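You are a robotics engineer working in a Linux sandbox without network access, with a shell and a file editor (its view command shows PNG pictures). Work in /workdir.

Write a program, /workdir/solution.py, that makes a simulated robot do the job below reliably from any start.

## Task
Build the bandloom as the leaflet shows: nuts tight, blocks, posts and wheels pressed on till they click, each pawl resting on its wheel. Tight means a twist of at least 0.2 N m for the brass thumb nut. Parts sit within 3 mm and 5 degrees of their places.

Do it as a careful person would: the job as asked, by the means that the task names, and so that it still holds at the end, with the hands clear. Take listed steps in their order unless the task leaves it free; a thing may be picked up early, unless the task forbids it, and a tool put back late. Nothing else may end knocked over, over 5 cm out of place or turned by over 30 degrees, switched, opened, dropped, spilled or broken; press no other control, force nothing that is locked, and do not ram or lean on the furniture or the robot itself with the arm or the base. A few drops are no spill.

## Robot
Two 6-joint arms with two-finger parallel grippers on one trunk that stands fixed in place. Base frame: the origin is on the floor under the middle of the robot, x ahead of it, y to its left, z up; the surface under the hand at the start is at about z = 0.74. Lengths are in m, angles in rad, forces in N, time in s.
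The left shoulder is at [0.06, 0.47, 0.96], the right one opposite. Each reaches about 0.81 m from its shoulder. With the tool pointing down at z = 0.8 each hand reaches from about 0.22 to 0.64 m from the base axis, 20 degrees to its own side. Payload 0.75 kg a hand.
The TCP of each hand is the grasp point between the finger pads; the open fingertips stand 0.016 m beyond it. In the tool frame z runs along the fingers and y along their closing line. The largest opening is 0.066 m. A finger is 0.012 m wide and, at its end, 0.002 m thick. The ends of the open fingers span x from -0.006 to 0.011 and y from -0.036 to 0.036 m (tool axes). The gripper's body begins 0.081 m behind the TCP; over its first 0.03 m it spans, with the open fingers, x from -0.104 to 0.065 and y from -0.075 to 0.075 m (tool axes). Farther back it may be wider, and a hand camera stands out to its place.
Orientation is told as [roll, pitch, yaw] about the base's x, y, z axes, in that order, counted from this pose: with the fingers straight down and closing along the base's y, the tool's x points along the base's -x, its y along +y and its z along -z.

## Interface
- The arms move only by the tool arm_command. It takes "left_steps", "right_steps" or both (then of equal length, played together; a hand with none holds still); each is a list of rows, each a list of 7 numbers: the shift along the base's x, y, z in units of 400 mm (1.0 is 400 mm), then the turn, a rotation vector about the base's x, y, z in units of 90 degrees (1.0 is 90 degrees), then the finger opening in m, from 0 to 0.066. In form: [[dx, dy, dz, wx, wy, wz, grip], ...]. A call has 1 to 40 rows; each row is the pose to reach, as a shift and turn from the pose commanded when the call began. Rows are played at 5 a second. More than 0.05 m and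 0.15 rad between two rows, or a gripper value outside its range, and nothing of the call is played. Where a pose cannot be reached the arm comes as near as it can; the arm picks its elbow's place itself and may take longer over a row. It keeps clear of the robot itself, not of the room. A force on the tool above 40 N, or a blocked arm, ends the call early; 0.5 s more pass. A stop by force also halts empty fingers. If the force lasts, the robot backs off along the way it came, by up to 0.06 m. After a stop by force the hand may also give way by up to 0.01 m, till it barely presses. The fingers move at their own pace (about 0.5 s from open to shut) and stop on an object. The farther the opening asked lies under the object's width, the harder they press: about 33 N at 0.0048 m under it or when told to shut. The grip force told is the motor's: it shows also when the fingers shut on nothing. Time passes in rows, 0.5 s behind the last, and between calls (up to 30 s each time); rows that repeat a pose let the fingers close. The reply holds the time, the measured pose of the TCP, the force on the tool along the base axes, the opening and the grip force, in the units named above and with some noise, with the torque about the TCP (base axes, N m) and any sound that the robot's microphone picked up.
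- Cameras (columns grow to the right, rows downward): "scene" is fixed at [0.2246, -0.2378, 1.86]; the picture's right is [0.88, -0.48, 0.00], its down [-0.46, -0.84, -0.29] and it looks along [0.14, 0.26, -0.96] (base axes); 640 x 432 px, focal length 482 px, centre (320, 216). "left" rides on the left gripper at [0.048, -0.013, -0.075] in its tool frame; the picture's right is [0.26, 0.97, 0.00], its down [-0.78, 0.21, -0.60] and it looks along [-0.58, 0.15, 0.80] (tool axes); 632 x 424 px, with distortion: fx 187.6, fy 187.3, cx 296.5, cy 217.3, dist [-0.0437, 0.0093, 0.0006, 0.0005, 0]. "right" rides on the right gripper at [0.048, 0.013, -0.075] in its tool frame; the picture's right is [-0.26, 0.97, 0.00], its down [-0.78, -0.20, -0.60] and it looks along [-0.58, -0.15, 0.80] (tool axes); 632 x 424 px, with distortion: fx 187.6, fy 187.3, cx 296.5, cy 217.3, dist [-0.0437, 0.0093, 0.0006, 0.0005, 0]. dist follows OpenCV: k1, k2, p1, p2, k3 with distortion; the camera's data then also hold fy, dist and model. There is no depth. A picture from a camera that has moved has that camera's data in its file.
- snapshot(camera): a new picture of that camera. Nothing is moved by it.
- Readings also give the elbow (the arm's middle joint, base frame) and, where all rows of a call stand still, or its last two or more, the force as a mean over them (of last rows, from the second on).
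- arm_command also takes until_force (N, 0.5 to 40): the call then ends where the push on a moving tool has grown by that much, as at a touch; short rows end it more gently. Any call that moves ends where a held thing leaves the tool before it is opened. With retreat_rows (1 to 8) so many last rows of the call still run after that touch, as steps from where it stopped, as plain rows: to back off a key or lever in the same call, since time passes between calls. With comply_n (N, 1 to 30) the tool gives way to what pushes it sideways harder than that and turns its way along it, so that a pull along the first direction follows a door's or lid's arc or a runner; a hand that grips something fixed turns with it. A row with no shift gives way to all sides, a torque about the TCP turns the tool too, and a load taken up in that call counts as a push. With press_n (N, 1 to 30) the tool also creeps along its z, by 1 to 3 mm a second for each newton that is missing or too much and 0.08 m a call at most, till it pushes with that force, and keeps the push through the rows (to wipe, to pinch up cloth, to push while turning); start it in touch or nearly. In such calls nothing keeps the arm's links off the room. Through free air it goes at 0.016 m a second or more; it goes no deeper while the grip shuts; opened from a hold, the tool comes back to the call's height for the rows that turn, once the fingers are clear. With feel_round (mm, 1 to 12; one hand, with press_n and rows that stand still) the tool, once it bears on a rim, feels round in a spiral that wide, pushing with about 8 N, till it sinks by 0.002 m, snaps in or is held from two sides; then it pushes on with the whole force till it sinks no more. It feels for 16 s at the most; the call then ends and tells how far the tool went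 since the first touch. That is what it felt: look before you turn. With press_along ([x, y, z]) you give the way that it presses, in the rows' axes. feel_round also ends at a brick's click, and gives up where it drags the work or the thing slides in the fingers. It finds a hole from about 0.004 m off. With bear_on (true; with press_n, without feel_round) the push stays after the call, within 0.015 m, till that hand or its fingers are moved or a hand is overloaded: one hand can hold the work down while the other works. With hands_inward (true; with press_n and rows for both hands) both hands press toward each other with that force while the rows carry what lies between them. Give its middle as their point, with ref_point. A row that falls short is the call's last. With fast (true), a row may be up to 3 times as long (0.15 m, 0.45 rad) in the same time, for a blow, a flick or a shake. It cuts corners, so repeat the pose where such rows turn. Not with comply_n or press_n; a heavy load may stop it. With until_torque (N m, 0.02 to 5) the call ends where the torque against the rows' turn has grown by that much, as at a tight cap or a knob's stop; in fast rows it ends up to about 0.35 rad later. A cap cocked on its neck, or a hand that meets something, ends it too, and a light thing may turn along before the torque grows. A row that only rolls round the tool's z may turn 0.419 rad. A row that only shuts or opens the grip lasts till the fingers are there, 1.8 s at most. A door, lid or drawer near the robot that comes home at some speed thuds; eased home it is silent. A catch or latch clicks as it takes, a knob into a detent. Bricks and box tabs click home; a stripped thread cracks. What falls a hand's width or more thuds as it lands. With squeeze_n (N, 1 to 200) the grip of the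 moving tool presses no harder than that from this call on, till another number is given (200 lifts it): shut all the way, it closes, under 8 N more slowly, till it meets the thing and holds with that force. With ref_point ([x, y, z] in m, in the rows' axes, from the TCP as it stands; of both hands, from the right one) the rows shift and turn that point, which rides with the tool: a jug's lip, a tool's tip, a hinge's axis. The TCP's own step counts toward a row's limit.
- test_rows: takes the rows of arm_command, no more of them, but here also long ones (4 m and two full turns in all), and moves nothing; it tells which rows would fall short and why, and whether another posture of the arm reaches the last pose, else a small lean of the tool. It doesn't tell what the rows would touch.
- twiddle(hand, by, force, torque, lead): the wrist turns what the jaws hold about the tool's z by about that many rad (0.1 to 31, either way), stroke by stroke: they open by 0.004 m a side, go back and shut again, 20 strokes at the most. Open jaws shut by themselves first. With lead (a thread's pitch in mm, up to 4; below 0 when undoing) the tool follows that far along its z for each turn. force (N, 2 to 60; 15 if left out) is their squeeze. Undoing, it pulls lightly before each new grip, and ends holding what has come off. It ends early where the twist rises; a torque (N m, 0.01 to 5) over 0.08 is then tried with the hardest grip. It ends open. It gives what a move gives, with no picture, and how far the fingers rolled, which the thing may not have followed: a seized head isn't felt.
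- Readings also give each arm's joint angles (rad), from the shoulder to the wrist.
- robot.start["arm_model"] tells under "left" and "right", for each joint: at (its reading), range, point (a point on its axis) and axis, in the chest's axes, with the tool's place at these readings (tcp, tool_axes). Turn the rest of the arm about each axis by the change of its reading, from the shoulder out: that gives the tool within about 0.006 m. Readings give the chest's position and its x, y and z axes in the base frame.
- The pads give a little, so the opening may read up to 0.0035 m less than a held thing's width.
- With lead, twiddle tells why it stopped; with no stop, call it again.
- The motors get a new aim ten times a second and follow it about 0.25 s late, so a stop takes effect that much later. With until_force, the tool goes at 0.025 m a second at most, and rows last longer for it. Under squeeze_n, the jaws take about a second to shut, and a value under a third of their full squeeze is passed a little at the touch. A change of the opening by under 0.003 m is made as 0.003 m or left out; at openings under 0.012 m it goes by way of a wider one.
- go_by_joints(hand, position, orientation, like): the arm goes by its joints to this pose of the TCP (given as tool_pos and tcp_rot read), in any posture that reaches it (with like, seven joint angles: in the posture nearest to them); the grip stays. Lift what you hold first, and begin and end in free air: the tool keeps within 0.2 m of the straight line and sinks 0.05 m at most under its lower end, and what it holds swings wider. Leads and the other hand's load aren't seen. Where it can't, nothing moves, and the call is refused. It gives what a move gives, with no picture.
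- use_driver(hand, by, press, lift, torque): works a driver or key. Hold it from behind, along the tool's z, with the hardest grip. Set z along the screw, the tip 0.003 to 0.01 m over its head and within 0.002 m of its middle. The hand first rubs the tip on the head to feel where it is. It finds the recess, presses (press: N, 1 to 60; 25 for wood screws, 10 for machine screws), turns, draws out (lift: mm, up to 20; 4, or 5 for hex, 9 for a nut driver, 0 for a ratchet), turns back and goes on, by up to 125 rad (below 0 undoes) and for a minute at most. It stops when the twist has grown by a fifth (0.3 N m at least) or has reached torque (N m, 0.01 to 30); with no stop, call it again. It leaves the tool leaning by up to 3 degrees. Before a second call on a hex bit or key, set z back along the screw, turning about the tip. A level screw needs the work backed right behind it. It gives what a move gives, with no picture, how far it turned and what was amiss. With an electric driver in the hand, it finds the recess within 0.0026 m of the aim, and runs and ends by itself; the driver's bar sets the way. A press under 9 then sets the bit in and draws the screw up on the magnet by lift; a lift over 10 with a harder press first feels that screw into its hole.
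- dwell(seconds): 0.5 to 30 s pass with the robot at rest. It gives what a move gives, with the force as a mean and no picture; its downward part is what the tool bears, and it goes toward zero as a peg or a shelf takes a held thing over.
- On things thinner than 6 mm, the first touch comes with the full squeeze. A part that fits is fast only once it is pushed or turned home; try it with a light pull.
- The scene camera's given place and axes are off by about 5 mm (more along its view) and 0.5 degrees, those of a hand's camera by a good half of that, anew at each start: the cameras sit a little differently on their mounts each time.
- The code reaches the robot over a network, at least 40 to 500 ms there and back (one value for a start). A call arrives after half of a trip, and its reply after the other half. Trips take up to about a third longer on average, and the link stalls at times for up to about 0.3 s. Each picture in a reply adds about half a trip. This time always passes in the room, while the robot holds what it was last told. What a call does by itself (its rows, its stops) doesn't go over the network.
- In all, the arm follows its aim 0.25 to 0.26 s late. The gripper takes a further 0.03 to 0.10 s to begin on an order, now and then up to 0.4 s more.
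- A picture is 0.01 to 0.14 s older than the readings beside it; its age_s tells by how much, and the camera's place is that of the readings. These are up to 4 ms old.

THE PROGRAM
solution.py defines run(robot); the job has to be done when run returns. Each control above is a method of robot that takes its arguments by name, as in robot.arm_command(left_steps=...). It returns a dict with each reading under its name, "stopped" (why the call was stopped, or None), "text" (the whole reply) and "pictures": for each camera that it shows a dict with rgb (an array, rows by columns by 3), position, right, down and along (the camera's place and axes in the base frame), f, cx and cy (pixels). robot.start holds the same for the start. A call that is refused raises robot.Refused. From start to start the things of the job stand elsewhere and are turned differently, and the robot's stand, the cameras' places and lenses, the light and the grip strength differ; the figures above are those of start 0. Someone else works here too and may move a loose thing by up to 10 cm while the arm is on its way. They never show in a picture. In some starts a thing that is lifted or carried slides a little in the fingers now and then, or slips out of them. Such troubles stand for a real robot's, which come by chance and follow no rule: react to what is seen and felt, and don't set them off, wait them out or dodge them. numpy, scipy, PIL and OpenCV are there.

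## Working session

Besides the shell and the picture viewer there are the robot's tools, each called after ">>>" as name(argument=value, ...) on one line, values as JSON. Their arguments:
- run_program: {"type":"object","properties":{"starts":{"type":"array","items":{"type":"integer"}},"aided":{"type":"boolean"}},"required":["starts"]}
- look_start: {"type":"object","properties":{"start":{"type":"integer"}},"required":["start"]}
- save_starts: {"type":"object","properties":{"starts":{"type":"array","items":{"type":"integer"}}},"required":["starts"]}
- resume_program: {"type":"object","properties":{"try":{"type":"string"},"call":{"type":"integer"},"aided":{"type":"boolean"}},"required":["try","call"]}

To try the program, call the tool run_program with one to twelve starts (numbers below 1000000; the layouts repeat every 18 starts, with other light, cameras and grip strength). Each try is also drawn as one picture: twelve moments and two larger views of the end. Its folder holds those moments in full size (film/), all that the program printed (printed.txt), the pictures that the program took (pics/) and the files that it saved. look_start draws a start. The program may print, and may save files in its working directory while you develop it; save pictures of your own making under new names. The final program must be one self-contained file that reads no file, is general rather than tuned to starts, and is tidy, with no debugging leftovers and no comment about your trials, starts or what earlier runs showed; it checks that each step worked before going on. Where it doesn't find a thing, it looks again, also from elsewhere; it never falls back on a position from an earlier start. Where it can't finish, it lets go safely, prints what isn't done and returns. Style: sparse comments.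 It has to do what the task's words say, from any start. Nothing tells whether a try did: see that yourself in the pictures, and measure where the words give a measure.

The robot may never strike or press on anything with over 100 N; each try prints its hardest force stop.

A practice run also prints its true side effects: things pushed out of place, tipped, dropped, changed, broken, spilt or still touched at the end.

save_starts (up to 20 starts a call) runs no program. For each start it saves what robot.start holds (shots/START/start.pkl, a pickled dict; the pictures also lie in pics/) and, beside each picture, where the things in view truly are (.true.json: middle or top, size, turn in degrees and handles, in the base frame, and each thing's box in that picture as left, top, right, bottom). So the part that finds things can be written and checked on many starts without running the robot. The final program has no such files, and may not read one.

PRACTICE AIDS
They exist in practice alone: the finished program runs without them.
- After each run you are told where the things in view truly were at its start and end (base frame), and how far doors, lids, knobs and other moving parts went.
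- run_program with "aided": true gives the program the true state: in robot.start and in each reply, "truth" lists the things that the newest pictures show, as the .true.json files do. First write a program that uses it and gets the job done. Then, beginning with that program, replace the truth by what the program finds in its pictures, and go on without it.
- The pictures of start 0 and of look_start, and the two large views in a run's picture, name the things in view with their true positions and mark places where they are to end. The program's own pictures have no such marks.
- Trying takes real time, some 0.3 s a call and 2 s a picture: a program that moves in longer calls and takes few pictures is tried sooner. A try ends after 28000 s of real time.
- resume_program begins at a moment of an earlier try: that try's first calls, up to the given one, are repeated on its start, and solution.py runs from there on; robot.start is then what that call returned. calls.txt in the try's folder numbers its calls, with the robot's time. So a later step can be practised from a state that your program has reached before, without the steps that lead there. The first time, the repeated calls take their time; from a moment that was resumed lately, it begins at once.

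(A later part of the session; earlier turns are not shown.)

```bash
cd /workdir; cat src/c_see.py src/d_arm.py
```

```text
# ---------------------------------------------------------------- pictures and edge fitting

def sample(image, uv):
    uv = np.asarray(uv, np.float32)
    flat = uv.reshape(-1, 2)
    flat = np.concatenate([flat, np.zeros((-len(flat) % 256 + 256, 2), np.float32)]).reshape(-1, 256, 2)
    out = cv2.remap(image, flat, None, cv2.INTER_LINEAR, borderMode=cv2.BORDER_REPLICATE)
    return out.reshape((-1,) + image.shape[2:])[:uv.size // 2].reshape(uv.shape[:-1] + image.shape[2:]).astype(np.float32)


def strength(g):
    g = np.maximum(g - 0.8, 0)
    return g / (g + 3.0)


class View:
    """A picture with its camera; T is the camera's pose, x to the right, y down, z along the view."""

    def __init__(self, picture):
        self.rgb = np.asarray(picture['rgb'], np.uint8)
        u, _, v = np.linalg.svd(np.array([picture['right'], picture['down'], picture['along']]).T)
        self.T = self.told = pose(u @ v, picture['position'])
        self.f = np.array([picture['f'], picture.get('fy', picture['f'])])
        self.c = np.array([picture['cx'], picture['cy']]) - 0.5
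        self.dist = np.array(picture.get('dist', np.zeros(5)), float)
        self.size = np.array(self.rgb.shape[1::-1])
        self.covered = np.zeros(self.size[::-1] // 2, bool)
        self.maps, self.arm = {}, None

    def lens(self, X):
        """Pixels of points in the camera's frame."""
        k1, k2, p1, p2 = self.dist[:4].tolist()
        z = np.maximum(X[..., 2], 1e-3)
        x, y = X[..., 0] / z, X[..., 1] / z
        r2 = np.minimum(x * x + y * y, 6)
        k = 1 + r2 * (k1 + k2 * r2)
        return np.stack([x * k + 2 * p1 * x * y + p2 * (r2 + 2 * x * x),
                         y * k + p1 * (r2 + 2 * y * y) + 2 * p2 * x * y], -1) * self.f + self.c

    def project(self, P):
        return self.lens((np.asarray(P) - self.T[:3, 3]) @ self.T[:3, :3])

    def flow(self, P):
        """Pixels of the points, and how they move for a metre along each world axis."""
        uv = self.project(P[..., None, :] + np.eye(4, 3, -1) * 1e-5)
        return uv[..., 0, :], (uv[..., 1:, :] - uv[..., :1, :]) * 1e5

    def cells(self, uv):
        """Flat indices into the half-size maps; whatever is out of the picture falls on their rim."""
        w, h = self.size // 2
        return np.clip(uv[..., 1] * 0.5 + 0.25, 0, h - 1).astype(np.int32) * w + np.clip(uv[..., 0] * 0.5 + 0.25, 0, w - 1).astype(np.int32)

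    def cover(self, solids, grow=2):
        """Marks the (shape, pose) pairs as hiding what is behind them."""
        mask = self.covered.astype(np.uint8)
        for shape, T in solids:
            for hull in shape.hulls:
                P = apply(T, hull)
                P = ((P[:, None] + np.linspace(0, 1, 5)[:, None, None, None] * (P - P[:, None])).reshape(-1, 3) - self.T[:3, 3]) @ self.T[:3, :3]
                P = P[P[:, 2] > 0.3 * np.hypot(P[:, 0], P[:, 1])]
                if len(P) > 2:
                    outline = cv2.convexHull((self.lens(P) / 2).astype(np.int32))
                    cv2.fillConvexPoly(mask, outline, 1)
                    cv2.polylines(mask, [outline], True, 1, 2 * grow)
        self.covered, self.maps = mask > 0, {}

    def open_to(self, P, others=(), covers=True):
        """Which points are in the picture and not behind the hand or the given (shape, pose) pairs."""
        uv = self.project(P)
        ok = ((uv > 3) & (uv < self.size - 4)).all(-1) & ~(self.covered.ravel()[self.cells(uv)] & covers)
        for shape, T in others:
            back, i = inv(T), np.flatnonzero(ok)
            if len(i):
                ok[i] = ~shape.hides(apply(back, P[i]), apply(back, self.T[:3, 3]))
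        return ok

    def edge_map(self, reach):
        """Half-size maps of edge strength within reach, above that of the neighbourhood, for twelve directions."""
        if reach not in self.maps:
            tone = cv2.GaussianBlur(np.sqrt(self.rgb.astype(np.float32) + 12) * 16, (0, 0), 0.7)
            gx, gy = cv2.Sobel(tone, -1, 1, 0, scale=1 / 8), cv2.Sobel(tone, -1, 0, 1, scale=1 / 8)
            a, b, c = (cv2.transform(x, np.full((1, 3), 1 / 3)) for x in (gx * gx, gy * gy, gx * gy))
            level, way = strength(0.6 * np.sqrt(a + b)), (cv2.phase(a - b, 2 * c) * (127.9 / PI)).astype(np.uint8)
            disc = cv2.getStructuringElement(cv2.MORPH_ELLIPSE, (2 * reach + 1,) * 2)
            maps = []
            for i in range(12):
                x = level * cv2.LUT(way, np.exp(5 * np.cos(np.arange(256) * PI / 128 - i * PI / 6) - 5).astype(np.float32))
                x = cv2.GaussianBlur(cv2.resize(cv2.dilate(x, disc), self.size // 2, interpolation=cv2.INTER_AREA), (0, 0), 0.3 * reach + 0.1)
                x = (x - 0.7 * cv2.blur(x, (4 * reach + 7,) * 2)) * ~self.covered
                x[[0, -1]], x[:, [0, -1]] = 0, 0
                maps.append((127 * x).astype(np.int8).ravel())
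            self.maps[reach] = np.array(maps)
        return self.maps[reach]


def facing(shape, eye):
    """Which edge samples are outlines or creases seen from the eyes, given in the shape's frame."""
    a, b = (eye.astype(np.float32) @ N.T.astype(np.float32) - (shape.P * N).sum(1).astype(np.float32) for N in (shape.N1, shape.N2))
    return a * b < 0, (np.minimum(a, b) > 0.002) & ~shape.smooth


def edge_scores(view, shape, poses, shifts, reach, count=40):
    """For each pose and each shift of it: the mean edge strength along the shape's edges."""
    maps, (w, h) = view.edge_map(reach), view.size // 2
    shifts, scores = np.c_[shifts, np.ones(len(shifts))].T.astype(np.float32), []
    for part in np.array_split(poses, len(poses) * max(count * shifts.shape[1], 4 * len(shape.P)) // 400000 + 1):
        if not len(part):
            continue
        outline, crease = facing(shape, apply(inv(part), view.T[:3, 3]))
        total = np.cumsum((outline + np.float32(0.5) * crease) * (shape.length * shape.exposed).astype(np.float32), axis=1)
        i = np.array([np.searchsorted(t, (np.arange(count) + 0.5) / count * t[-1]) for t in total])
        R = np.swapaxes(part[:, :3, :3], 1, 2)
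        uv, flow = view.flow(shape.P[i] @ R + part[:, None, :3, 3])
        t = ((shape.T[i] @ R)[..., None, :] @ flow)[..., 0, :]
        bins = np.round(np.arctan2(t[..., 0], -t[..., 1]) * 12 / PI).astype(np.int32) % 12
        motion = (np.concatenate([flow, uv[..., None, :] + 0.5], -2) / 2).reshape(-1, 4, 2).astype(np.float32)
        u, v = (np.clip(motion[..., k] @ shifts, 0, n - 1).astype(np.int32) for k, n in enumerate((int(w), int(h))))
        v *= int(w)
        v += u
        v += bins.reshape(-1, 1) * maps.shape[1]
        scores.append(maps.take(v).reshape(len(part), count, -1).sum(1, dtype=np.int32))
    return np.concatenate(scores) / np.float32(127 * count)


class Edges:
    """The edge samples of one shape that one view can show."""

    def __init__(self, view, shape, T, others=(), covers=True, spacing=2.5):
        self.view = view
        eye = apply(inv(T), view.T[:3, 3])
        outline, crease = facing(shape, eye)
        i = np.flatnonzero((outline | crease) & shape.exposed)
        P = apply(T, shape.P[i])
        span = np.linalg.norm(view.project(P + shape.T[i] @ T[:3, :3].T * shape.length[i, None]) - view.project(P), axis=1)
        keep = np.diff(np.floor(np.r_[0, np.cumsum(np.minimum(span, spacing))] / spacing)) > 0
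        i, P = i[keep], P[keep]
        ok = view.open_to(P, others, covers)
        ok[ok] = ~shape.hides(shape.P[i[ok]], eye)
        i = i[ok]
        self.outline, self.line, self.P, self.T = outline[i], shape.line[i], shape.P[i], shape.T[i]

    def __len__(self):
        return len(self.P)

    def place(self, T):
        """World points, their pixels, the edge normals there, and the motion along them for a metre along each world axis."""
        P = apply(T, self.P)
        uv, flow = self.view.flow(P)
        t = unit(((self.T @ T[:3, :3].T)[:, None] @ flow)[:, 0])
        n = np.stack([-t[:, 1], t[:, 0]], 1)
        return P, uv, n, (flow @ n[..., None])[..., 0]

    def contrast(self, uv, n, offsets):
        """Steepness of the picture across each sample at evenly spaced offsets, and its brightness there."""
        step = offsets[1] - offsets[0]
        k = max(1, int(round(0.75 / step)))
        grid = uv[:, None] + n[:, None] * (offsets[0] + step * np.arange(-k, len(offsets) + k))[:, None]
        along = np.stack([n[:, 1], -n[:, 0]], 1)[:, None] * 0.8
        tone = (sample(self.view.rgb, grid + along) + sample(self.view.rgb, grid - along)) / 2
        joined = ((self.line[1:] == self.line[:-1]) & (abs(np.diff(uv, axis=0)).max(1) < 14))[:, None, None].astype(np.float32)
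        total, count = tone.copy(), np.ones((len(tone), 1, 1), np.float32)
        total[1:] += tone[:-1] * joined
        total[:-1] += tone[1:] * joined
        count[1:] += joined
        count[:-1] += joined
        total /= count
        g = (total[:, 2 * k:] - total[:, :-2 * k]) / (2 * k * step)
        return np.sqrt((g * g).mean(2)), total[:, k:-k].mean(2)

    def match(self, uv, n, sigma):
        """For each sample: the offset of the picture's edge along the normal, the trust in it, and how well it fits."""
        step = 0.5 if sigma < 2.1 else 1.0 if sigma < 5 else 2.0
        k = int(np.ceil((2.2 * sigma + 1) / step))
        s = np.arange(-k, k + 1) * step
        g, tone = self.contrast(uv, n, s)
        a, b, c = g[:, :-2], g[:, 1:-1], g[:, 2:]
        at = s[1:-1] + step * np.clip(0.5 * (c - a) / np.maximum(2 * b - a - c, 1e-6), -0.5, 0.5)
        w = (b >= a) * (b > c) * strength(8 * b / np.sqrt(tone[:, 1:-1] + 12)) * np.exp(-0.5 * (at / sigma) ** 2)
        total = w.sum(1)
        return (w * at).sum(1) / (total + 1e-9), total / (total + 0.25), w.max(1)


class Thing:
    def __init__(self, kind, T, fixed=False):
        self.kind, self.shape, self.T, self.fixed = kind, kind.shape, T, fixed

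    @property
    def centre(self):
        return apply(self.T, self.kind.centre)

    @property
    def solid(self):
        return self.shape, self.T


def in_front(view, thing, things):
    """The solids that may hide a part of the thing."""
    others = [t for t in things if t is not thing and t.kind is not SHEET]
    rays = np.array([apply(t.T, t.shape.middle) for t in [thing] + others]) - view.T[:3, 3]
    far, radii = np.linalg.norm(rays, axis=1), np.array([t.shape.radius for t in [thing] + others])
    cone = np.arcsin(np.minimum(radii / far, 1)) + PI * (radii > far)
    near = (angle(rays, rays[0]) < cone + cone[0]) & (far - radii < far[0] + radii[0])
    return [t.solid for t, close in zip(others, near[1:]) if close]


def spread(*sizes):
    """The covariance of independent motions, each given as (shift, turn) or as six numbers."""
    return np.diag(np.concatenate([np.repeat(s, 6 // len(s)) for s in sizes]) ** 2 + 1e-14)


def adjust(pairs, groups, prior, sigmas, scenery=(), offset=0.0):
    """Moves each group of views and things as one body until the edges of the (view, thing) pairs fit.

    prior is the covariance of the groups' motions, offset how far they have moved already.
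    Returns that motion, its covariance, and each pair's count of samples and mean fit.
    """
    trust, x = np.linalg.inv(prior), np.zeros(6 * len(groups)) + offset
    for k, sigma in enumerate(sigmas):
        if k % 3 == 0:
            edges = [Edges(v, t.shape, t.T, in_front(v, t, scenery), not getattr(t, 'in_hand', False)) for v, t in pairs]
        origins = [getattr(g[0], 'centre', g[0].T[:3, 3]) for g in groups]
        H, b, fits = trust.copy(), -trust @ x, np.zeros((len(pairs), 2))
        for (view, thing), e, fit in zip(pairs, edges, fits):
            if len(e) < 3:
                continue
            P, uv, n, G = e.place(thing.T)
            r, w, good = e.match(uv, n, sigma)
            fit[:] = len(e), np.average(good, weights=1 + e.outline)
            signs = [(i, (thing in g) - (view in g)) for i, g in enumerate(groups) if (thing in g) != (view in g)]
            if signs:
                J = np.concatenate([s * np.c_[G, np.cross(P - origins[i], G)] for i, s in signs], 1)
                cols = np.concatenate([6 * i + np.arange(6) for i, _ in signs])
                shared = np.bincount(e.line, w)[e.line] * (0.02 + (G * G).sum(1) * 0.00012 ** 2)
                w = w * (0.6 + 0.4 * e.outline) / (0.25 * sigma ** 2 + shared)
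                H[np.ix_(cols, cols)] += (J.T * w) @ J
                b[cols] += J.T @ (w * r)
        step = np.linalg.solve(H, b) * (1.25 if k < len(sigmas) - 1 else 1)
        x += step
        for g, origin, s in zip(groups, origins, step.reshape(-1, 6)):
            motion = nudged(pose(p=origin), s) @ pose(p=-origin)
            for member in g:
                member.T = motion @ member.T
    return x, np.linalg.inv(H), fits


# ---------------------------------------------------------------- arms

LOW = np.array([-2.2, -1.7, 0.55, -2.3, 0.25, -3.0])
HIGH = np.array([2.2, 1.15, 2.8, 2.3, 2.1, 3.0])
SOFTNESS = np.array([2.7, 2.65, 2.75, 7.0, 7.5, 20.0]) * 1e-3
DOWN = np.diag([-1.0, 1.0, -1.0])
ELBOW, FORE, HAND = np.array([0.06, 0, 0.3]), 0.3, 0.2

# What is calibrated: joint offsets, the arm's foot, the camera's mount, and flex under weight.
SPREAD = np.r_[[0.035] * 6, [0.003] * 3, [0.006] * 3, [0.003] * 3, [0.007] * 3, 0, 0.001, 0.001, 0.003, 0.003, 0] + 1e-7


def links(q):
    """Poses of the upper arm, the forearm, the wrist and the tool, seen from the shoulder."""
    upper = turn(EZ, q[..., 0]) @ turn(EY, q[..., 1])
    fore = upper @ pose(p=ELBOW) @ turn(EY, q[..., 2])
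    wrist = fore @ shift(z=FORE) @ turn(EZ, q[..., 3])
    return upper, fore, wrist, wrist @ turn(EY, q[..., 4]) @ turn(EZ, q[..., 5]) @ shift(z=HAND)


def jacobian(q):
    upper, fore, wrist, tool = (T[..., :3, :] for T in links(q))
    axes = np.stack([upper[..., 1] * 0 + EZ, upper[..., 1], fore[..., 1], fore[..., 2], wrist[..., 1], tool[..., 2]], -2)
    points = np.stack([T[..., 3] for T in (upper, upper, fore, wrist, wrist, wrist)], -2)
    return np.swapaxes(np.concatenate([np.cross(axes, tool[..., None, :, 3] - points), axes], -1), -1, -2)


def weight_torques(q, load=0.0):
    a, b = q[..., 1], q[..., 1] + q[..., 2]
    c4, s4, c5, s5 = np.cos(q[..., 3]), np.sin(q[..., 3]), np.cos(q[..., 4]), np.sin(q[..., 4])
    hand = 0.7 + 2 * load
    elbow = (3.7 + 3 * load) * np.sin(b) + hand * (np.sin(b) * c5 + np.cos(b) * s5 * c4)
    shoulder = elbow + (21.2 + 10 * load) * (0.06 * np.cos(a) + 0.3 * np.sin(a))
    return np.stack([0 * a, shoulder, elbow, -hand * np.sin(b) * s5 * s4, hand * (np.sin(b) * c5 * c4 + np.cos(b) * s5), 0 * a], -1)


def joints_for(T):
    """The joint angles for tool poses seen from the shoulder; out of reach, the elbow is straight."""
    w = T[..., :3, 3] - HAND * T[..., :3, 2]
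    upper, lean = norm(ELBOW), np.arctan2(ELBOW[0], ELBOW[2])
    bend = np.arccos(np.clip(((w * w).sum(-1) - upper ** 2 - FORE ** 2) / (2 * upper * FORE), -1, 1))
    q1 = np.arctan2(w[..., 1], w[..., 0])
    q2 = np.arctan2(np.hypot(w[..., 0], w[..., 1]), w[..., 2]) - np.arctan2(FORE * np.sin(bend), upper + FORE * np.cos(bend)) - lean
    c1, s1, c, s = (f(a)[..., None] for a in (q1, q2 + bend + lean) for f in (np.cos, np.sin))
    out = c1 * T[..., 0, :3] + s1 * T[..., 1, :3]
    x, y, z = c * out - s * T[..., 2, :3], c1 * T[..., 1, :3] - s1 * T[..., 0, :3], s * out + c * T[..., 2, :3]
    return np.stack([q1, q2, bend + lean, np.arctan2(y[..., 2], x[..., 2]), np.arccos(np.clip(z[..., 2], -1, 1)),
                     np.arctan2(z[..., 1], -z[..., 0])], -1)


def slack(q):
    """How far the joints are from their nearest limit."""
    return np.minimum(q - LOW, HIGH - q).min(-1)


class Arm:
    """One arm. q holds its joint readings, aim the joint angles that it is told to keep."""

    def __init__(self, robot, side):
        self.robot, self.side, self.sign = robot, side, 1 if side == 'left' else -1
        self.senses = np.array([-self.sign, 1, 1, -self.sign, 1, -self.sign])
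        model = robot.start['arm_model'][side]
        self.shoulder = np.array(robot.start['chest position']) + model['point'][1]
        self.errors, self.usual = np.zeros((2, len(SPREAD)))
        self.load, self.grip, self.held, self.sounds = 0.0, WIDEST, None, ''
        self.edges = np.zeros((2, 6))
        self.read(robot.start)
        self.mount = inv(links(self.q)[3]) @ moved(View(robot.start['pictures'][side]).T, -self.shoulder)
        self.aim = self.q + self.lead(self.q, 0)

    def read(self, reply):
        key = self.side + '_'
        q = np.delete(reply[key + 'joint angles'], 2) * self.senses
        told = pose(Rotation.from_euler('xyz', reply[key + 'tcp_rot']).as_matrix() @ DOWN, reply[key + 'tool_pos'] - self.shoulder)
        weights = np.r_[[8.0] * 3, [1.0] * 3]
        A, b = np.r_[jacobian(q) * weights[:, None], np.eye(6)], np.r_[diff(told, links(q)[3]) * weights, np.zeros(6)]
        self.q = q + np.linalg.lstsq(A, b, rcond=None)[0]
        self.gap, self.squeeze = reply[key + 'finger_gap'], reply[key + 'grasp_force']
        self.force = np.array(reply[key + 'contact_force'])
        self.stopped, self.text = reply['stopped'], reply['text']

    def foot(self, errors):
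        return pose(expm(errors[9:12]), self.shoulder + errors[6:9])

    def frames(self, q, errors=None):
        e = self.errors if errors is None else errors
        return [self.foot(e) @ T for T in links(q + e[:6] + e[18:] * weight_torques(q, self.load))]

    def tool(self, q=None):
        return self.frames(self.q if q is None else q)[3]

    def eye(self, errors=None):
        """The camera's pose in the tool's frame."""
        return nudged(self.mount, (self.errors if errors is None else errors)[12:18])

    def camera(self, q, errors=None):
        return self.frames(q, errors)[3] @ self.eye(errors)

    def joints(self, T):
        q = joints_for(inv(self.foot(self.errors)) @ T) - self.errors[:6]
        return q - self.errors[18:] * weight_torques(q, self.load)

    def lead(self, q, way):
        """How far the aim has to lie from q against weight, and against friction when the joints move that way."""
        torque = weight_torques(q, self.load)
        friction = (np.array([5.2, 2.0, 7.3, 2.6, 1.4, 3.8]) + np.array([0, 1.35, 0, 0, 0, 0]) * abs(torque)) * 1e-3
        return -SOFTNESS * torque + way * friction + (self.edges[0] * (1 - way) + self.edges[1] * (1 + way)) / 2

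    def play(self, aims, grip=None, **how):
        """Sends the arm along the aims, one row each."""
        self.grip = self.grip if grip is None else float(np.clip(grip, 0, WIDEST))
        for i in range(0, len(aims), 40):
            part = np.array(aims[i:i + 40])
            rows = diff(links(part)[3], links(self.aim)[3]) / np.r_[[0.4] * 3, [PI / 2] * 3]
            reply = self.robot.arm_command(**{self.side + '_steps': np.c_[rows, np.full(len(rows), self.grip)].tolist()}, **how)
            self.read(reply)
            self.aim = part[-1]
            log('play', self.side, self.aim, self.q, reply)  #dbg
            if self.stopped:
                self.aim = self.q + self.lead(self.q, 0)
                return False
        return True

    def go_by_joints(self, q):
        """Also makes the aim known again after the robot has changed it by itself."""
        aim = q + self.lead(q, 0)
        T = links(aim)[3]
        try:
            self.read(self.robot.go_by_joints(
                hand=self.side, position=(T[:3, 3] + self.shoulder).tolist(), like=np.insert(aim * self.senses, 2, 0).tolist(),
                orientation=Rotation.from_matrix(T[:3, :3] @ DOWN).as_euler('xyz').tolist()))
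        except self.robot.Refused:
            return self.glide([q])
        self.aim = aim
        return True

    def glide(self, path, speed=0.04, rest=True, push=np.zeros(3), **how):
        """Follows joint waypoints, at most `speed` a row, and stops with friction made good; push is a force to end with."""
        q, aims, way = self.q, [], np.zeros(6)
        for goal in path:
            probe = links(q + np.linspace(0, 1, 9)[:, None] * (goal - q))[3]
            step = diff(probe[1:], probe[:-1]) * 8
            n = max(np.linalg.norm(step[:, :3], axis=1).max() / speed, np.linalg.norm(step[:, 3:], axis=1).max() / min(0.12, 8 * speed))
            way = np.clip((goal - q) / 0.0006, -1, 1)
            qs = q + np.linspace(0, 1, int(n) + 2)[1:, None] * (goal - q)
            aims += list(qs + self.lead(qs, way))
            q = goal
        torque = jacobian(q)[:3].T @ push
        if push.any():
            way = np.clip(torque * SOFTNESS / 0.003, -1, 1)
            firm = q + self.lead(q, way) + SOFTNESS * torque
            aims += list(np.linspace(aims[-1], firm, int(norm(push) / 4) + 2)[1:])
        aims += [aims[-1]] * 2
        if rest:
            aims += list(np.linspace(aims[-1], q + self.lead(q, 0), int(norm(push) / 15) + 2)[1:])
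        self.way = way
        log('glide', self.side, self.q, q, way, aims[-1], push, self.load)  #dbg
        return self.play(aims, **how)

    def settle(self, goal, tolerance=0.0004, tries=5):
        """Creeps to joint angles in free air, learning the joints' friction on the way."""
        for _ in range(tries):
            miss = diff(links(goal)[3], links(self.q)[3])
            if norm(miss[:3]) < tolerance and norm(miss[3:]) < 12 * tolerance:
                return True
            self.glide([goal], 0.004)
            self.learn(goal)
        return False

    def learn(self, goal):
        short = np.clip(goal - self.q, -0.01, 0.01)
        self.edges += 0.4 * short * np.clip([0.2 - self.way, 0.2 + self.way], 0.2, 1) * abs(self.way)

    def set_grip(self, gap, **how):
        return self.play([self.aim] * 3, gap, **how)

    def snapshot(self):
        view = View(self.robot.snapshot(camera=self.side)['pictures'][self.side])
        view.arm, view.gap = self, self.gap
        view.q = self.q = joints_for(moved(view.T, -self.shoulder) @ inv(self.mount))
        return self.locate(view)

    def locate(self, view):
        view.T, view.covered = self.camera(view.q), np.zeros_like(view.covered)
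        view.cover([(RAIL, self.tool(view.q))] + hand_solids(self.tool(view.q), view.gap)[1:])
        return view
```

```bash
cd /workdir; cat src/e_calibrate.py src/f_find.py; cat build.py dev/debug.py dev/lib.py dev/ds.py
```

```text
# ---------------------------------------------------------------- calibration

WOBBLE = (0.0005, 0.003)


def tones(rgb):
    """Redness against blue and against green, and brightness."""
    r, g, b = np.moveaxis(np.log(rgb + np.float32(8)), -1, 0)
    return np.stack([r - b, r - g, (r + g + b) / 3], -1)


def find_slab(scene, kind, level, middle, reach, yaws, inward, slide=0.0):
    """The flat rectangular thing near `middle` whose tones step by `inward` across its rim."""
    tone, (a, b, _) = cv2.blur(tones(scene.rgb) @ np.float32(inward), (3, 3)), kind.shape.hi
    s = np.linspace(-0.95, 0.95, 14)[:, None]
    normal = np.repeat([EX, -EX, EY, -EY], len(s), 0)
    rim = normal * (a, b, 0) + np.concatenate([s * b * EY] * 2 + [s * a * EX] * 2)
    best = np.r_[middle, np.mean(yaws)]
    for span, step, width in ((np.r_[reach, np.ptp(yaws) / 2], (0.012, 0.012, 0.04), 0.012), ((0.012, 0.012, 0.04), (0.002, 0.002, 0.006), 0.004)):
        options = best + grid(*[np.arange(-r, r + d / 2, d) for r, d in zip(span, step)])
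        T = kind.resting(EZ, options[:, 2], options[:, :2], level).astype(np.float32)
        inner, outer = (scene.project(apply(T, np.float32(rim + normal * d))) for d in (-width, width))
        score = (np.tanh(sample(tone, inner) - sample(tone, outer)) * ~scene.covered.ravel()[scene.cells(inner)]).mean(1)
        best = options[np.argmax(score)]
    poses = kind.resting(EZ, best[2], best[:2], level) @ pose(p=grid([0], np.arange(-slide, slide + 0.005, 0.01), [0]))
    shifts = grid(*[np.arange(-0.004, 0.0041, 0.002)] * 2, [0])
    i, j = best_of(edge_scores(scene, kind.shape, poses, shifts, 1, 400))
    thing = Thing(kind, moved(poses[i], shifts[j]))
    adjust([(scene, thing)], [[thing]], spread((0.005, 0.005, 0, 0, 0, 0.02)), (2, 1.5, 1))
    return thing


def fit_mount(arm, views):
    """Finds how the camera sits on the hand from the fingers in its pictures."""
    copies, pairs, score = [copy.copy(v) for v in views if v.gap > 0.06][:4], [], 0
    places, shifts = grid(*[np.arange(-0.009, 0.01, 0.003)] * 3), grid(*[(-0.001, 0, 0.001)] * 3)
    for v in copies:
        v.T, v.covered, v.maps = arm.mount, np.zeros_like(v.covered), {}
        for shape, T in hand_solids(np.eye(4), v.gap)[1:]:
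            pairs.append((v, Thing(Kind('finger', shape), T)))
            score += edge_scores(v, shape, moved(T, places), shifts, 3, 60)
    i, j = best_of(score)
    for v in copies:
        v.T = moved(arm.mount, -places[i] - shifts[j])
    adjust(pairs, [copies], spread((0.003, 0.004)), (5, 4, 3, 3, 2, 2, 1.5, 1.5, 1))
    arm.errors[12:18] = arm.usual[12:18] = diff(copies[0].T, arm.mount)


def sensitivity(arm, views):
    """How the views' poses change with each of the arm's errors."""
    q = np.array([v.q for v in views])
    T = arm.camera(q)
    return np.stack([diff(arm.camera(q, arm.errors + d), T).ravel() * 1e4 for d in np.eye(len(SPREAD)) * 1e-4], 1)


def align_roughly(arm, views, scene, mat, base):
    """Fits the arm's errors so that its pictures, laid out on the table, are like the scene camera's."""
    cell, shape = 0.006, (72, 176)
    ground = apply(mat.T, (grid(*map(np.arange, shape), [0]) - (35.5, 87.5, 0)) * cell)
    for thing in (mat, base):
        inside = (abs(apply(inv(thing.T), ground)[:, :2]) < thing.shape.hi[:2]).all(1)
        ground[:, 2] = np.where(inside, thing.T[2, 3], TABLE if thing is mat else ground[:, 2])
    model, known = tones(sample(scene.rgb, scene.project(ground))), scene.open_to(ground)
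    loose = SPREAD + 0.015 * np.isin(np.arange(len(SPREAD)), (6, 7, 11))
    for blur in (4, 4, 4, 3, 3, 3, 2, 2, 2, 1.4, 1.4, 1, 1, 1):
        H, b = np.diag(loose ** -2), (arm.usual - arm.errors) / loose ** 2
        for v, J in zip(views, sensitivity(arm, views).reshape(len(views), 6, -1)):
            v.T = arm.camera(v.q)
            ray = ground - v.T[:3, 3]
            seen = (known & v.open_to(ground) & (unit(ray) @ v.T[:3, 2] > 0.35)) * unit(ray)[:, 2] ** 2
            layers = np.c_[tones(sample(v.rgb, v.project(ground))), model, np.ones(len(ground))] * seen[:, None]
            layers = cv2.GaussianBlur(layers.reshape(shape + (7,)).astype(np.float32), (0, 0), blur)
            layers = layers[..., :6] / (layers[..., 6:] + 1e-6)
            layers -= np.average(layers.reshape(-1, 6), 0, seen + 1e-9)
            layers *= np.tile((1, 1, 0.6), 2) / np.sqrt(np.average(layers.reshape(-1, 6) ** 2, 0, seen + 1e-9) + 1e-4)
            i = np.flatnonzero(seen)[::3]
            slope = np.stack(np.gradient(layers[..., :3] + layers[..., 3:], 2 * cell, axis=(0, 1)), -1).reshape(-1, 3, 2)[i] @ mat.T[:3, :2].T
            slope[..., 2] = -(slope * ray[i, None]).sum(-1) / ray[i, 2:]
            A = np.concatenate([slope, np.cross(ray[i, None], slope)], -1).reshape(-1, 6)
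            r = (layers[..., :3] - layers[..., 3:]).reshape(-1, 3)[i]
            w = np.repeat(seen[i] / (0.15 + (r * r).sum(1)), 3) * 0.3 / blur ** 2
            H += J.T @ (A.T * w) @ A @ J
            b += J.T @ A.T @ (w * r.ravel())
        arm.errors += 1.3 * np.linalg.solve(H, b)
    for v in views:
        v.T = arm.camera(v.q)


def calibrate(arms, views, scene, marks, scenery, sigmas):
    """Fits the arms' errors, the views and the level groups of things in `marks` to one another."""
    owned = [[v for v in views if v.arm is arm] for arm in arms]
    models = [sensitivity(arm, own) for arm, own in zip(arms, owned)]
    priors = [(J * SPREAD ** 2) @ J.T + spread(*[WOBBLE] * len(own)) for J, own in zip(models, owned)]
    offsets = [np.concatenate([diff(v.T, arm.camera(v.q)) for v in own]) + J @ (arm.errors - arm.usual)
               for arm, own, J in zip(arms, owned, models)]
    prior = block_diag(*priors, spread((0.006, 0.01), *[(0.02, 0.02, 0.0002, 0.0005, 0.0005, 0.05)] * len(marks)))
    offset = np.concatenate(offsets + [diff(scene.T, scene.told), np.zeros(6 * len(marks))])
    views = sum(owned, []) + [scene]
    pairs = [(v, t) for v in views for group in marks for t in group]
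    x, _, fits = adjust(pairs, [[v] for v in views] + marks, prior, sigmas, scenery, offset)
    for arm, J, C, part in zip(arms, models, priors, np.split(x, np.cumsum([len(J) for J in models]))):
        arm.errors = arm.usual + SPREAD ** 2 * (J.T @ np.linalg.solve(C, part))
    return fits


# ---------------------------------------------------------------- finding parts

CELL = 0.003


def level_at(things, xy):
    """The height of the table, the mat or the base at these places."""
    xy = np.asarray(xy)[..., :2]
    z = np.full(xy.shape[:-1], TABLE)
    for t in things:
        if t.kind in (SHEET, BASE):
            z = np.where((abs((xy - t.T[:2, 3]) @ t.T[:2, :2]) < t.shape.hi[:2]).all(-1), np.maximum(t.T[2, 3], z), z)
    return z


def overlap(a, b):
    """How deep two things reach into one another."""
    if norm(apply(a.T, a.shape.middle) - apply(b.T, b.shape.middle)) > a.shape.radius + b.shape.radius:
        return -1.0
    a, b = sorted((a, b), key=lambda t: t.shape.radius)
    return -b.shape.distance(apply(inv(b.T) @ a.T, a.shape.skin(0.004))).min()


def best_views(views, thing, things, count):
    """The views that show the thing largest and clearest, with weights."""
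    P = thing.shape.skin(thing.shape.radius / 2)
    P = apply(thing.T, P[::len(P) // 12 + 1] * 0.7 + thing.kind.centre * 0.3)
    rays = [P - v.T[:3, 3] for v in views]
    worth = np.array([np.minimum(v.f[0] / np.linalg.norm(ray, axis=1), 1300) * (unit(ray) @ v.T[:3, 2] > 0.4) * (0.5 - unit(ray)[:, 2]) * v.open_to(P)
                      for v, ray in zip(views, rays)])
    order = np.argsort(-worth.mean(1))[:2 * count]
    worth = np.array([worth[i] * views[i].open_to(P, in_front(views[i], thing, things)) for i in order])
    worth = worth.mean(1) * (worth > 0).mean(1)
    keep = [i for i in np.argsort(-worth)[:count] if worth[i] > 0]
    return [views[order[i]] for i in keep], worth[keep] / (worth[keep].sum() + 1e-9)


@functools.cache
def attitudes(kind, leaning, spacing):
    """Poses in which the kind lies on the level 0 with its centre over the origin: firmly, or in any way."""
    ups = list(kind.ups if leaning else kind.ups[:max(kind.stands, 1)])
    for tilt in (0.33, 0.66) if leaning else ():
        for up, a in itertools.product(kind.ups, np.arange(0, 2 * PI, 0.35 / tilt)):
            u = swing(EZ, up) @ expm([tilt * np.cos(a), tilt * np.sin(a), 0]) @ EZ
            if (kind.same[:, :3, :3] @ u @ np.transpose(ups)).max() < np.cos(0.25):
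                ups.append(u)
    poses = []
    for u in ups:
        span = 2 * PI / np.sum(kind.same[:, :3, :3] @ u @ u > 0.9999)
        yaws = np.linspace(0, span, int(span * kind.shape.radius / spacing) + 1 if span > 1 else 1, endpoint=False)
        poses.append(kind.resting(u, yaws, np.zeros((len(yaws), 2)), 0.0))
    return np.concatenate(poses)


def rate(thing, views, things):
    """Notes how well the pictures bear out the thing's edges, from 0 to 1."""
    total, count = 0.0, 0.0
    for v in views:
        e = Edges(v, thing.shape, thing.T, in_front(v, thing, things))
        if len(e) > 2:
            good = e.match(*e.place(thing.T)[1:3], 1.3)[2]
            total, count = total + good @ (1 + e.outline) / 2, count + np.sum(1 + e.outline) / 2
    thing.fit = total / (count + 8)
    return thing.fit


def refine(thing, views, things, sigmas=(3, 2.5, 2, 2, 1.5, 1.2)):
    adjust([(v, thing) for v in views], [[thing]], spread((0.004, min(0.2, 0.008 / thing.shape.radius))), sigmas, things)
    rate(thing, views, things)
    return thing


def alike(kind, A, B, tolerance):
    return abs(apply(kind.nearest(A, B), kind.shape.corners) - apply(B, kind.shape.corners)).max() < tolerance


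def seek(kind, poses, shifts, views, things, tries=4):
    """The best fitting thing among these poses, all near one place, and shifts of them."""
    views, weights = best_views(views, Thing(kind, poses[0]), things, 5)
    if not views:
        return None
    scores = sum(w * edge_scores(v, kind.shape, poses, shifts, 2, 40 + int(250 * kind.shape.radius)) for v, w in zip(views, weights))
    tried, found = [], []
    for i in np.argsort(-scores.max(1))[:40]:
        T = moved(poses[i], shifts[np.argmax(scores[i])])
        if len(found) < tries and not any(alike(kind, T, U, 0.006) for U in tried):
            found.append(refine(Thing(kind, T), views, things))
            tried += [T, found[-1].T]
    return max(found, key=lambda t: t.fit)


def box_of(reach, step, heights=(0,)):
    across = np.arange(-reach, reach + step / 2, step)
    return grid(across, across, heights)


def stains(views, things, lo, hi):
    """Maps, over the table between two corners, of how red, yellow and black the views agree that it is."""
    xs, ys = (np.arange(a, b, CELL) for a, b in zip(lo, hi))
    maps = dict.fromkeys(('red', 'yellow', 'black'), 0)
    ground = grid(xs, ys, [0]).astype(np.float32)
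    level = level_at(things, ground)
    for height in (0.007, 0.015, 0.026):
        ground[:, 2] = level + height
        values, weights = [], []
        for v in views:
            ray, uv = ground - np.float32(v.T[:3, 3]), v.project(ground)
            far, rgb = np.linalg.norm(ray, axis=1), sample(v.rgb, uv)
            w = v.open_to(ground) * (ray @ v.T[:3, 2] > 0.4 * far) * np.minimum(v.f[0] / far, 1200) * (ray[:, 2] / far) ** 2
            t = tones(rgb)
            t = np.c_[t[:, 1] - 0.36 * t[:, 0], -t[:, 2] - t[:, 0].clip(0)]
            values.append((t - (np.median(t[w > 0][::7], 0) if w.any() else 0)).astype(np.float32))
            weights.append((w * np.where(rgb.max(1) > 250, 0.2, 1)).astype(np.float32))
        total = np.sum(weights, 0) + 100
        red, dark = (sum(w * x[:, k].clip(-limit, limit) for x, w in zip(values, weights)).reshape(len(xs), -1) / total.reshape(len(xs), -1) / limit
                     for k, limit in enumerate((0.15, 1.5)))
        dark = dark - cv2.blur(dark, (25, 25))
        maps = {name: np.maximum(maps[name], x) for name, x in (('red', red), ('yellow', -red), ('black', 2 * dark))}
    return maps


def footprint(shape, T, lo, size):
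    mask = np.zeros(size, np.uint8)
    for hull in shape.hulls:
        cv2.fillConvexPoly(mask, cv2.convexHull(np.int32((apply(T, hull)[:, 1::-1] - lo[::-1]) / CELL * 16)), 1, shift=4)
    return mask


def by_colour(kind, maps, lo, things, count):
    """Places where the kind's footprint fits its colour's map, each with the attitudes that fit best."""
    stain, poses = maps[COLOURS[kind]], attitudes(kind, False, 0.005)
    for t in things:
        if COLOURS.get(t.kind, 'red' if t.kind is BASE else None) == COLOURS[kind]:
            stain = stain * (1 - cv2.dilate(footprint(t.shape, t.T, lo, stain.shape), np.ones((3, 3))))
    n, best, fits = int(kind.shape.radius / CELL) + 6, -1, []
    for T in poses:
        core = footprint(kind.shape, T, np.full(2, -n * CELL), (2 * n + 1,) * 2)
        halo = cv2.dilate(core, np.ones((5, 5))) - core
        fits.append(cv2.filter2D(stain, -1, core / core.sum() - 0.5 * halo / halo.sum(), borderType=cv2.BORDER_CONSTANT).astype(np.float16))
        best = np.maximum(best, fits[-1].astype(np.float32))
    for _ in range(count):
        i, j = best_of(best)
        if best[i, j] < 0.1:
            return
        best[max(i - 4, 0):i + 5, max(j - 4, 0):j + 5] = 0
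        order = np.argsort([-f[max(i - 1, 0):i + 2, max(j - 1, 0):j + 2].max() for f in fits])[:40 if n < 20 else 12]
        yield lo + CELL * np.array([i, j]), poses[order], float(fits[order[0]][i, j])


def by_outline(kind, view, things, lo, hi, count):
    """Poses between two corners at which one far view shows the kind's edges, the best first."""
    spots = grid(*(np.arange(a + 0.04, b + 0.04, 0.08) for a, b in zip(lo, hi)))
    poses = moved(attitudes(kind, False, 0.009)[:, None].repeat(len(spots), 1), np.c_[spots, level_at(things, spots)]).reshape(-1, 4, 4)
    shifts = box_of(0.0375, 0.005)
    scores, found = edge_scores(view, kind.shape, poses, shifts, 2), []
    for i in np.argsort(-scores.max(1))[:300]:
        T = moved(poses[i], shifts[np.argmax(scores[i])])
        if len(found) < count and not any(alike(kind, T, U, 0.012) for U in found):
            found.append(T)
    return found
import glob,sys,os,re
src=''.join(open(f).read() for f in sorted(glob.glob('/workdir/src/[a-z]_*.py')))
os.makedirs('/workdir/build',exist_ok=True)
open('/workdir/build/loom.py','w').write(src+open('/workdir/dev/debug.py').read())
final=''.join(l for l in src.splitlines(True) if not l.rstrip().endswith('#dbg'))
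open('/workdir/build/final.py','w').write(final)
if len(sys.argv)>1:
    if sys.argv[1]=='final': open('/workdir/solution.py','w').write(final)
    else: open('/workdir/solution.py','w').write(src+open('/workdir/dev/debug.py').read()+open(sys.argv[1]).read())


import pickle, time, os, sys
np.set_printoptions(precision=4, suppress=True, linewidth=200)
LOG = []
def log(tag, *a):
    LOG.append((tag,) + tuple({k: v for k, v in x.items() if k != 'pictures'} if isinstance(x, dict) else x.copy() if isinstance(x, np.ndarray) else x for x in a))
def savelog():
    pickle.dump(LOG, open('log.pkl', 'wb'))
import sys,glob,json
sys.path.insert(0,'/workdir/build')
from loom import *
from util import load
from mont import mont
def overlay(view,things,k=2,crop=None,flip=True,scenery=None,gamma=1.0):
    im=view.rgb[...,::-1]
    if gamma!=1: im=(255*(im/255.)**gamma).astype(np.uint8)
    im=cv2.resize(np.ascontiguousarray(im),None,fx=k,fy=k,interpolation=cv2.INTER_CUBIC)
    for t in things:
        e=Edges(view,t.shape,t.T,in_front(view,t,things if scenery is None else scenery),not getattr(t,'in_hand',False))
        if not len(e): continue
        P,uv,n,G=e.place(t.T)
        for (u,v),o in zip((uv+.5)*k-.5,e.outline): cv2.circle(im,(int(u*16),int(v*16)),10,(0,255,0) if o else (255,200,0),-1,cv2.LINE_AA,4)
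    if crop is not None:
        x0,y0,x1,y1=[int(c*k) for c in crop];m=max(0,-x0,-y0,x1-im.shape[1],y1-im.shape[0])
        im=cv2.copyMakeBorder(im,m,m,m,m,0)[y0+m:y1+m,x0+m:x1+m]
    return np.ascontiguousarray(im[::-1,::-1]) if flip else np.ascontiguousarray(im)
def topdown(view,z,x0,x1,y0,y1,s=4000):
    xs=x1-(np.arange(int((x1-x0)*s))+.5)/s;ys=y1-(np.arange(int((y1-y0)*s))+.5)/s
    X,Y=np.meshgrid(xs,ys,indexing='ij');uv=view.project(np.stack([X,Y,np.full_like(X,z)],-1)).astype(np.float32)
    return cv2.remap(np.ascontiguousarray(view.rgb[...,::-1]),uv,None,cv2.INTER_CUBIC)
def label(im,s): cv2.putText(im,str(s),(3,14),0,.5,(0,255,255),1);return im
def truth(n): return json.load(open('/workdir/shots/%d/pics/000_scene.true.json'%(n%18)))['things']
from lib import *
def folder(n): return '/workdir/runs/%s_start%d'%('015' if n==1 else '016' if n<10 else '017',n)
class FakeRobot:
    class Refused(Exception): pass
    def __init__(s,start): s.start=start
def asview(d):
    v=View.__new__(View);v.__dict__.update(d);v.maps={};return v
def dataset(n):
    d=pickle.load(open(folder(n)+'/data.pkl','rb'));robot=FakeRobot(d['start'])
    arms={s:Arm(robot,s) for s in ('left','right')}
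    views=[asview(v) for v in d['views']]
    for v in views: v.arm=arms[v.arm]
    return robot,arms,asview(d['scene']),d['mat'],views
def store(n,arms,scene,things,views,name='cal'):
    os.makedirs('/workdir/dev/cache',exist_ok=True)
    pickle.dump(dict(err=[(a.errors,a.usual) for a in arms],scene=(scene.T,scene.covered),things=[(t.kind.name,t.T) for t in things],views=[v.T for v in views]),open('/workdir/dev/cache/%s%d.pkl'%(name,n),'wb'))
BYNAME={k.name:k for k in KINDS+[SHEET]}
def cached(n,name='cal'):
    r,arms,scene,matT,views=dataset(n);c=pickle.load(open('/workdir/dev/cache/%s%d.pkl'%(name,n),'rb'));arms=list(arms.values())
    for a,(e,u) in zip(arms,c['err']): a.errors,a.usual=e,u
    for v,T in zip(views,c['views']): v.arm.locate(v).T=T
    scene.told=scene.T;scene.T,scene.covered=c['scene'];scene.arm=None
    things=[Thing(BYNAME[k],T) for k,T in c['things']];things[0].fixed=True
    things[1:1]=[Thing(k,things[0].T@T,True) for k,T in FITTINGS]
    return arms,scene,things,views
NAMES={'base':BASE,'eared':EARED,'plain':PLAIN,'heddle':HEDDLE,'beam':BEAM,'brace':BRACE,'post':POST,'wheel':WHEEL,'bobbin':BOBBIN,'block':BLOCK,'nut':NUT,'pawl':PAWL}
def kindof(name): return next((k for w,k in NAMES.items() if w in name),None)
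def alltruth(n):
    out=[]
    for c in ('scene','left','right'):
        for t in json.load(open('/workdir/shots/%d/pics/000_%s.true.json'%(n%18,c)))['things']:
            if not any(o['name']==t['name'] and o['centre']==t['centre'] for o in out): out.append(t)
    return out
```

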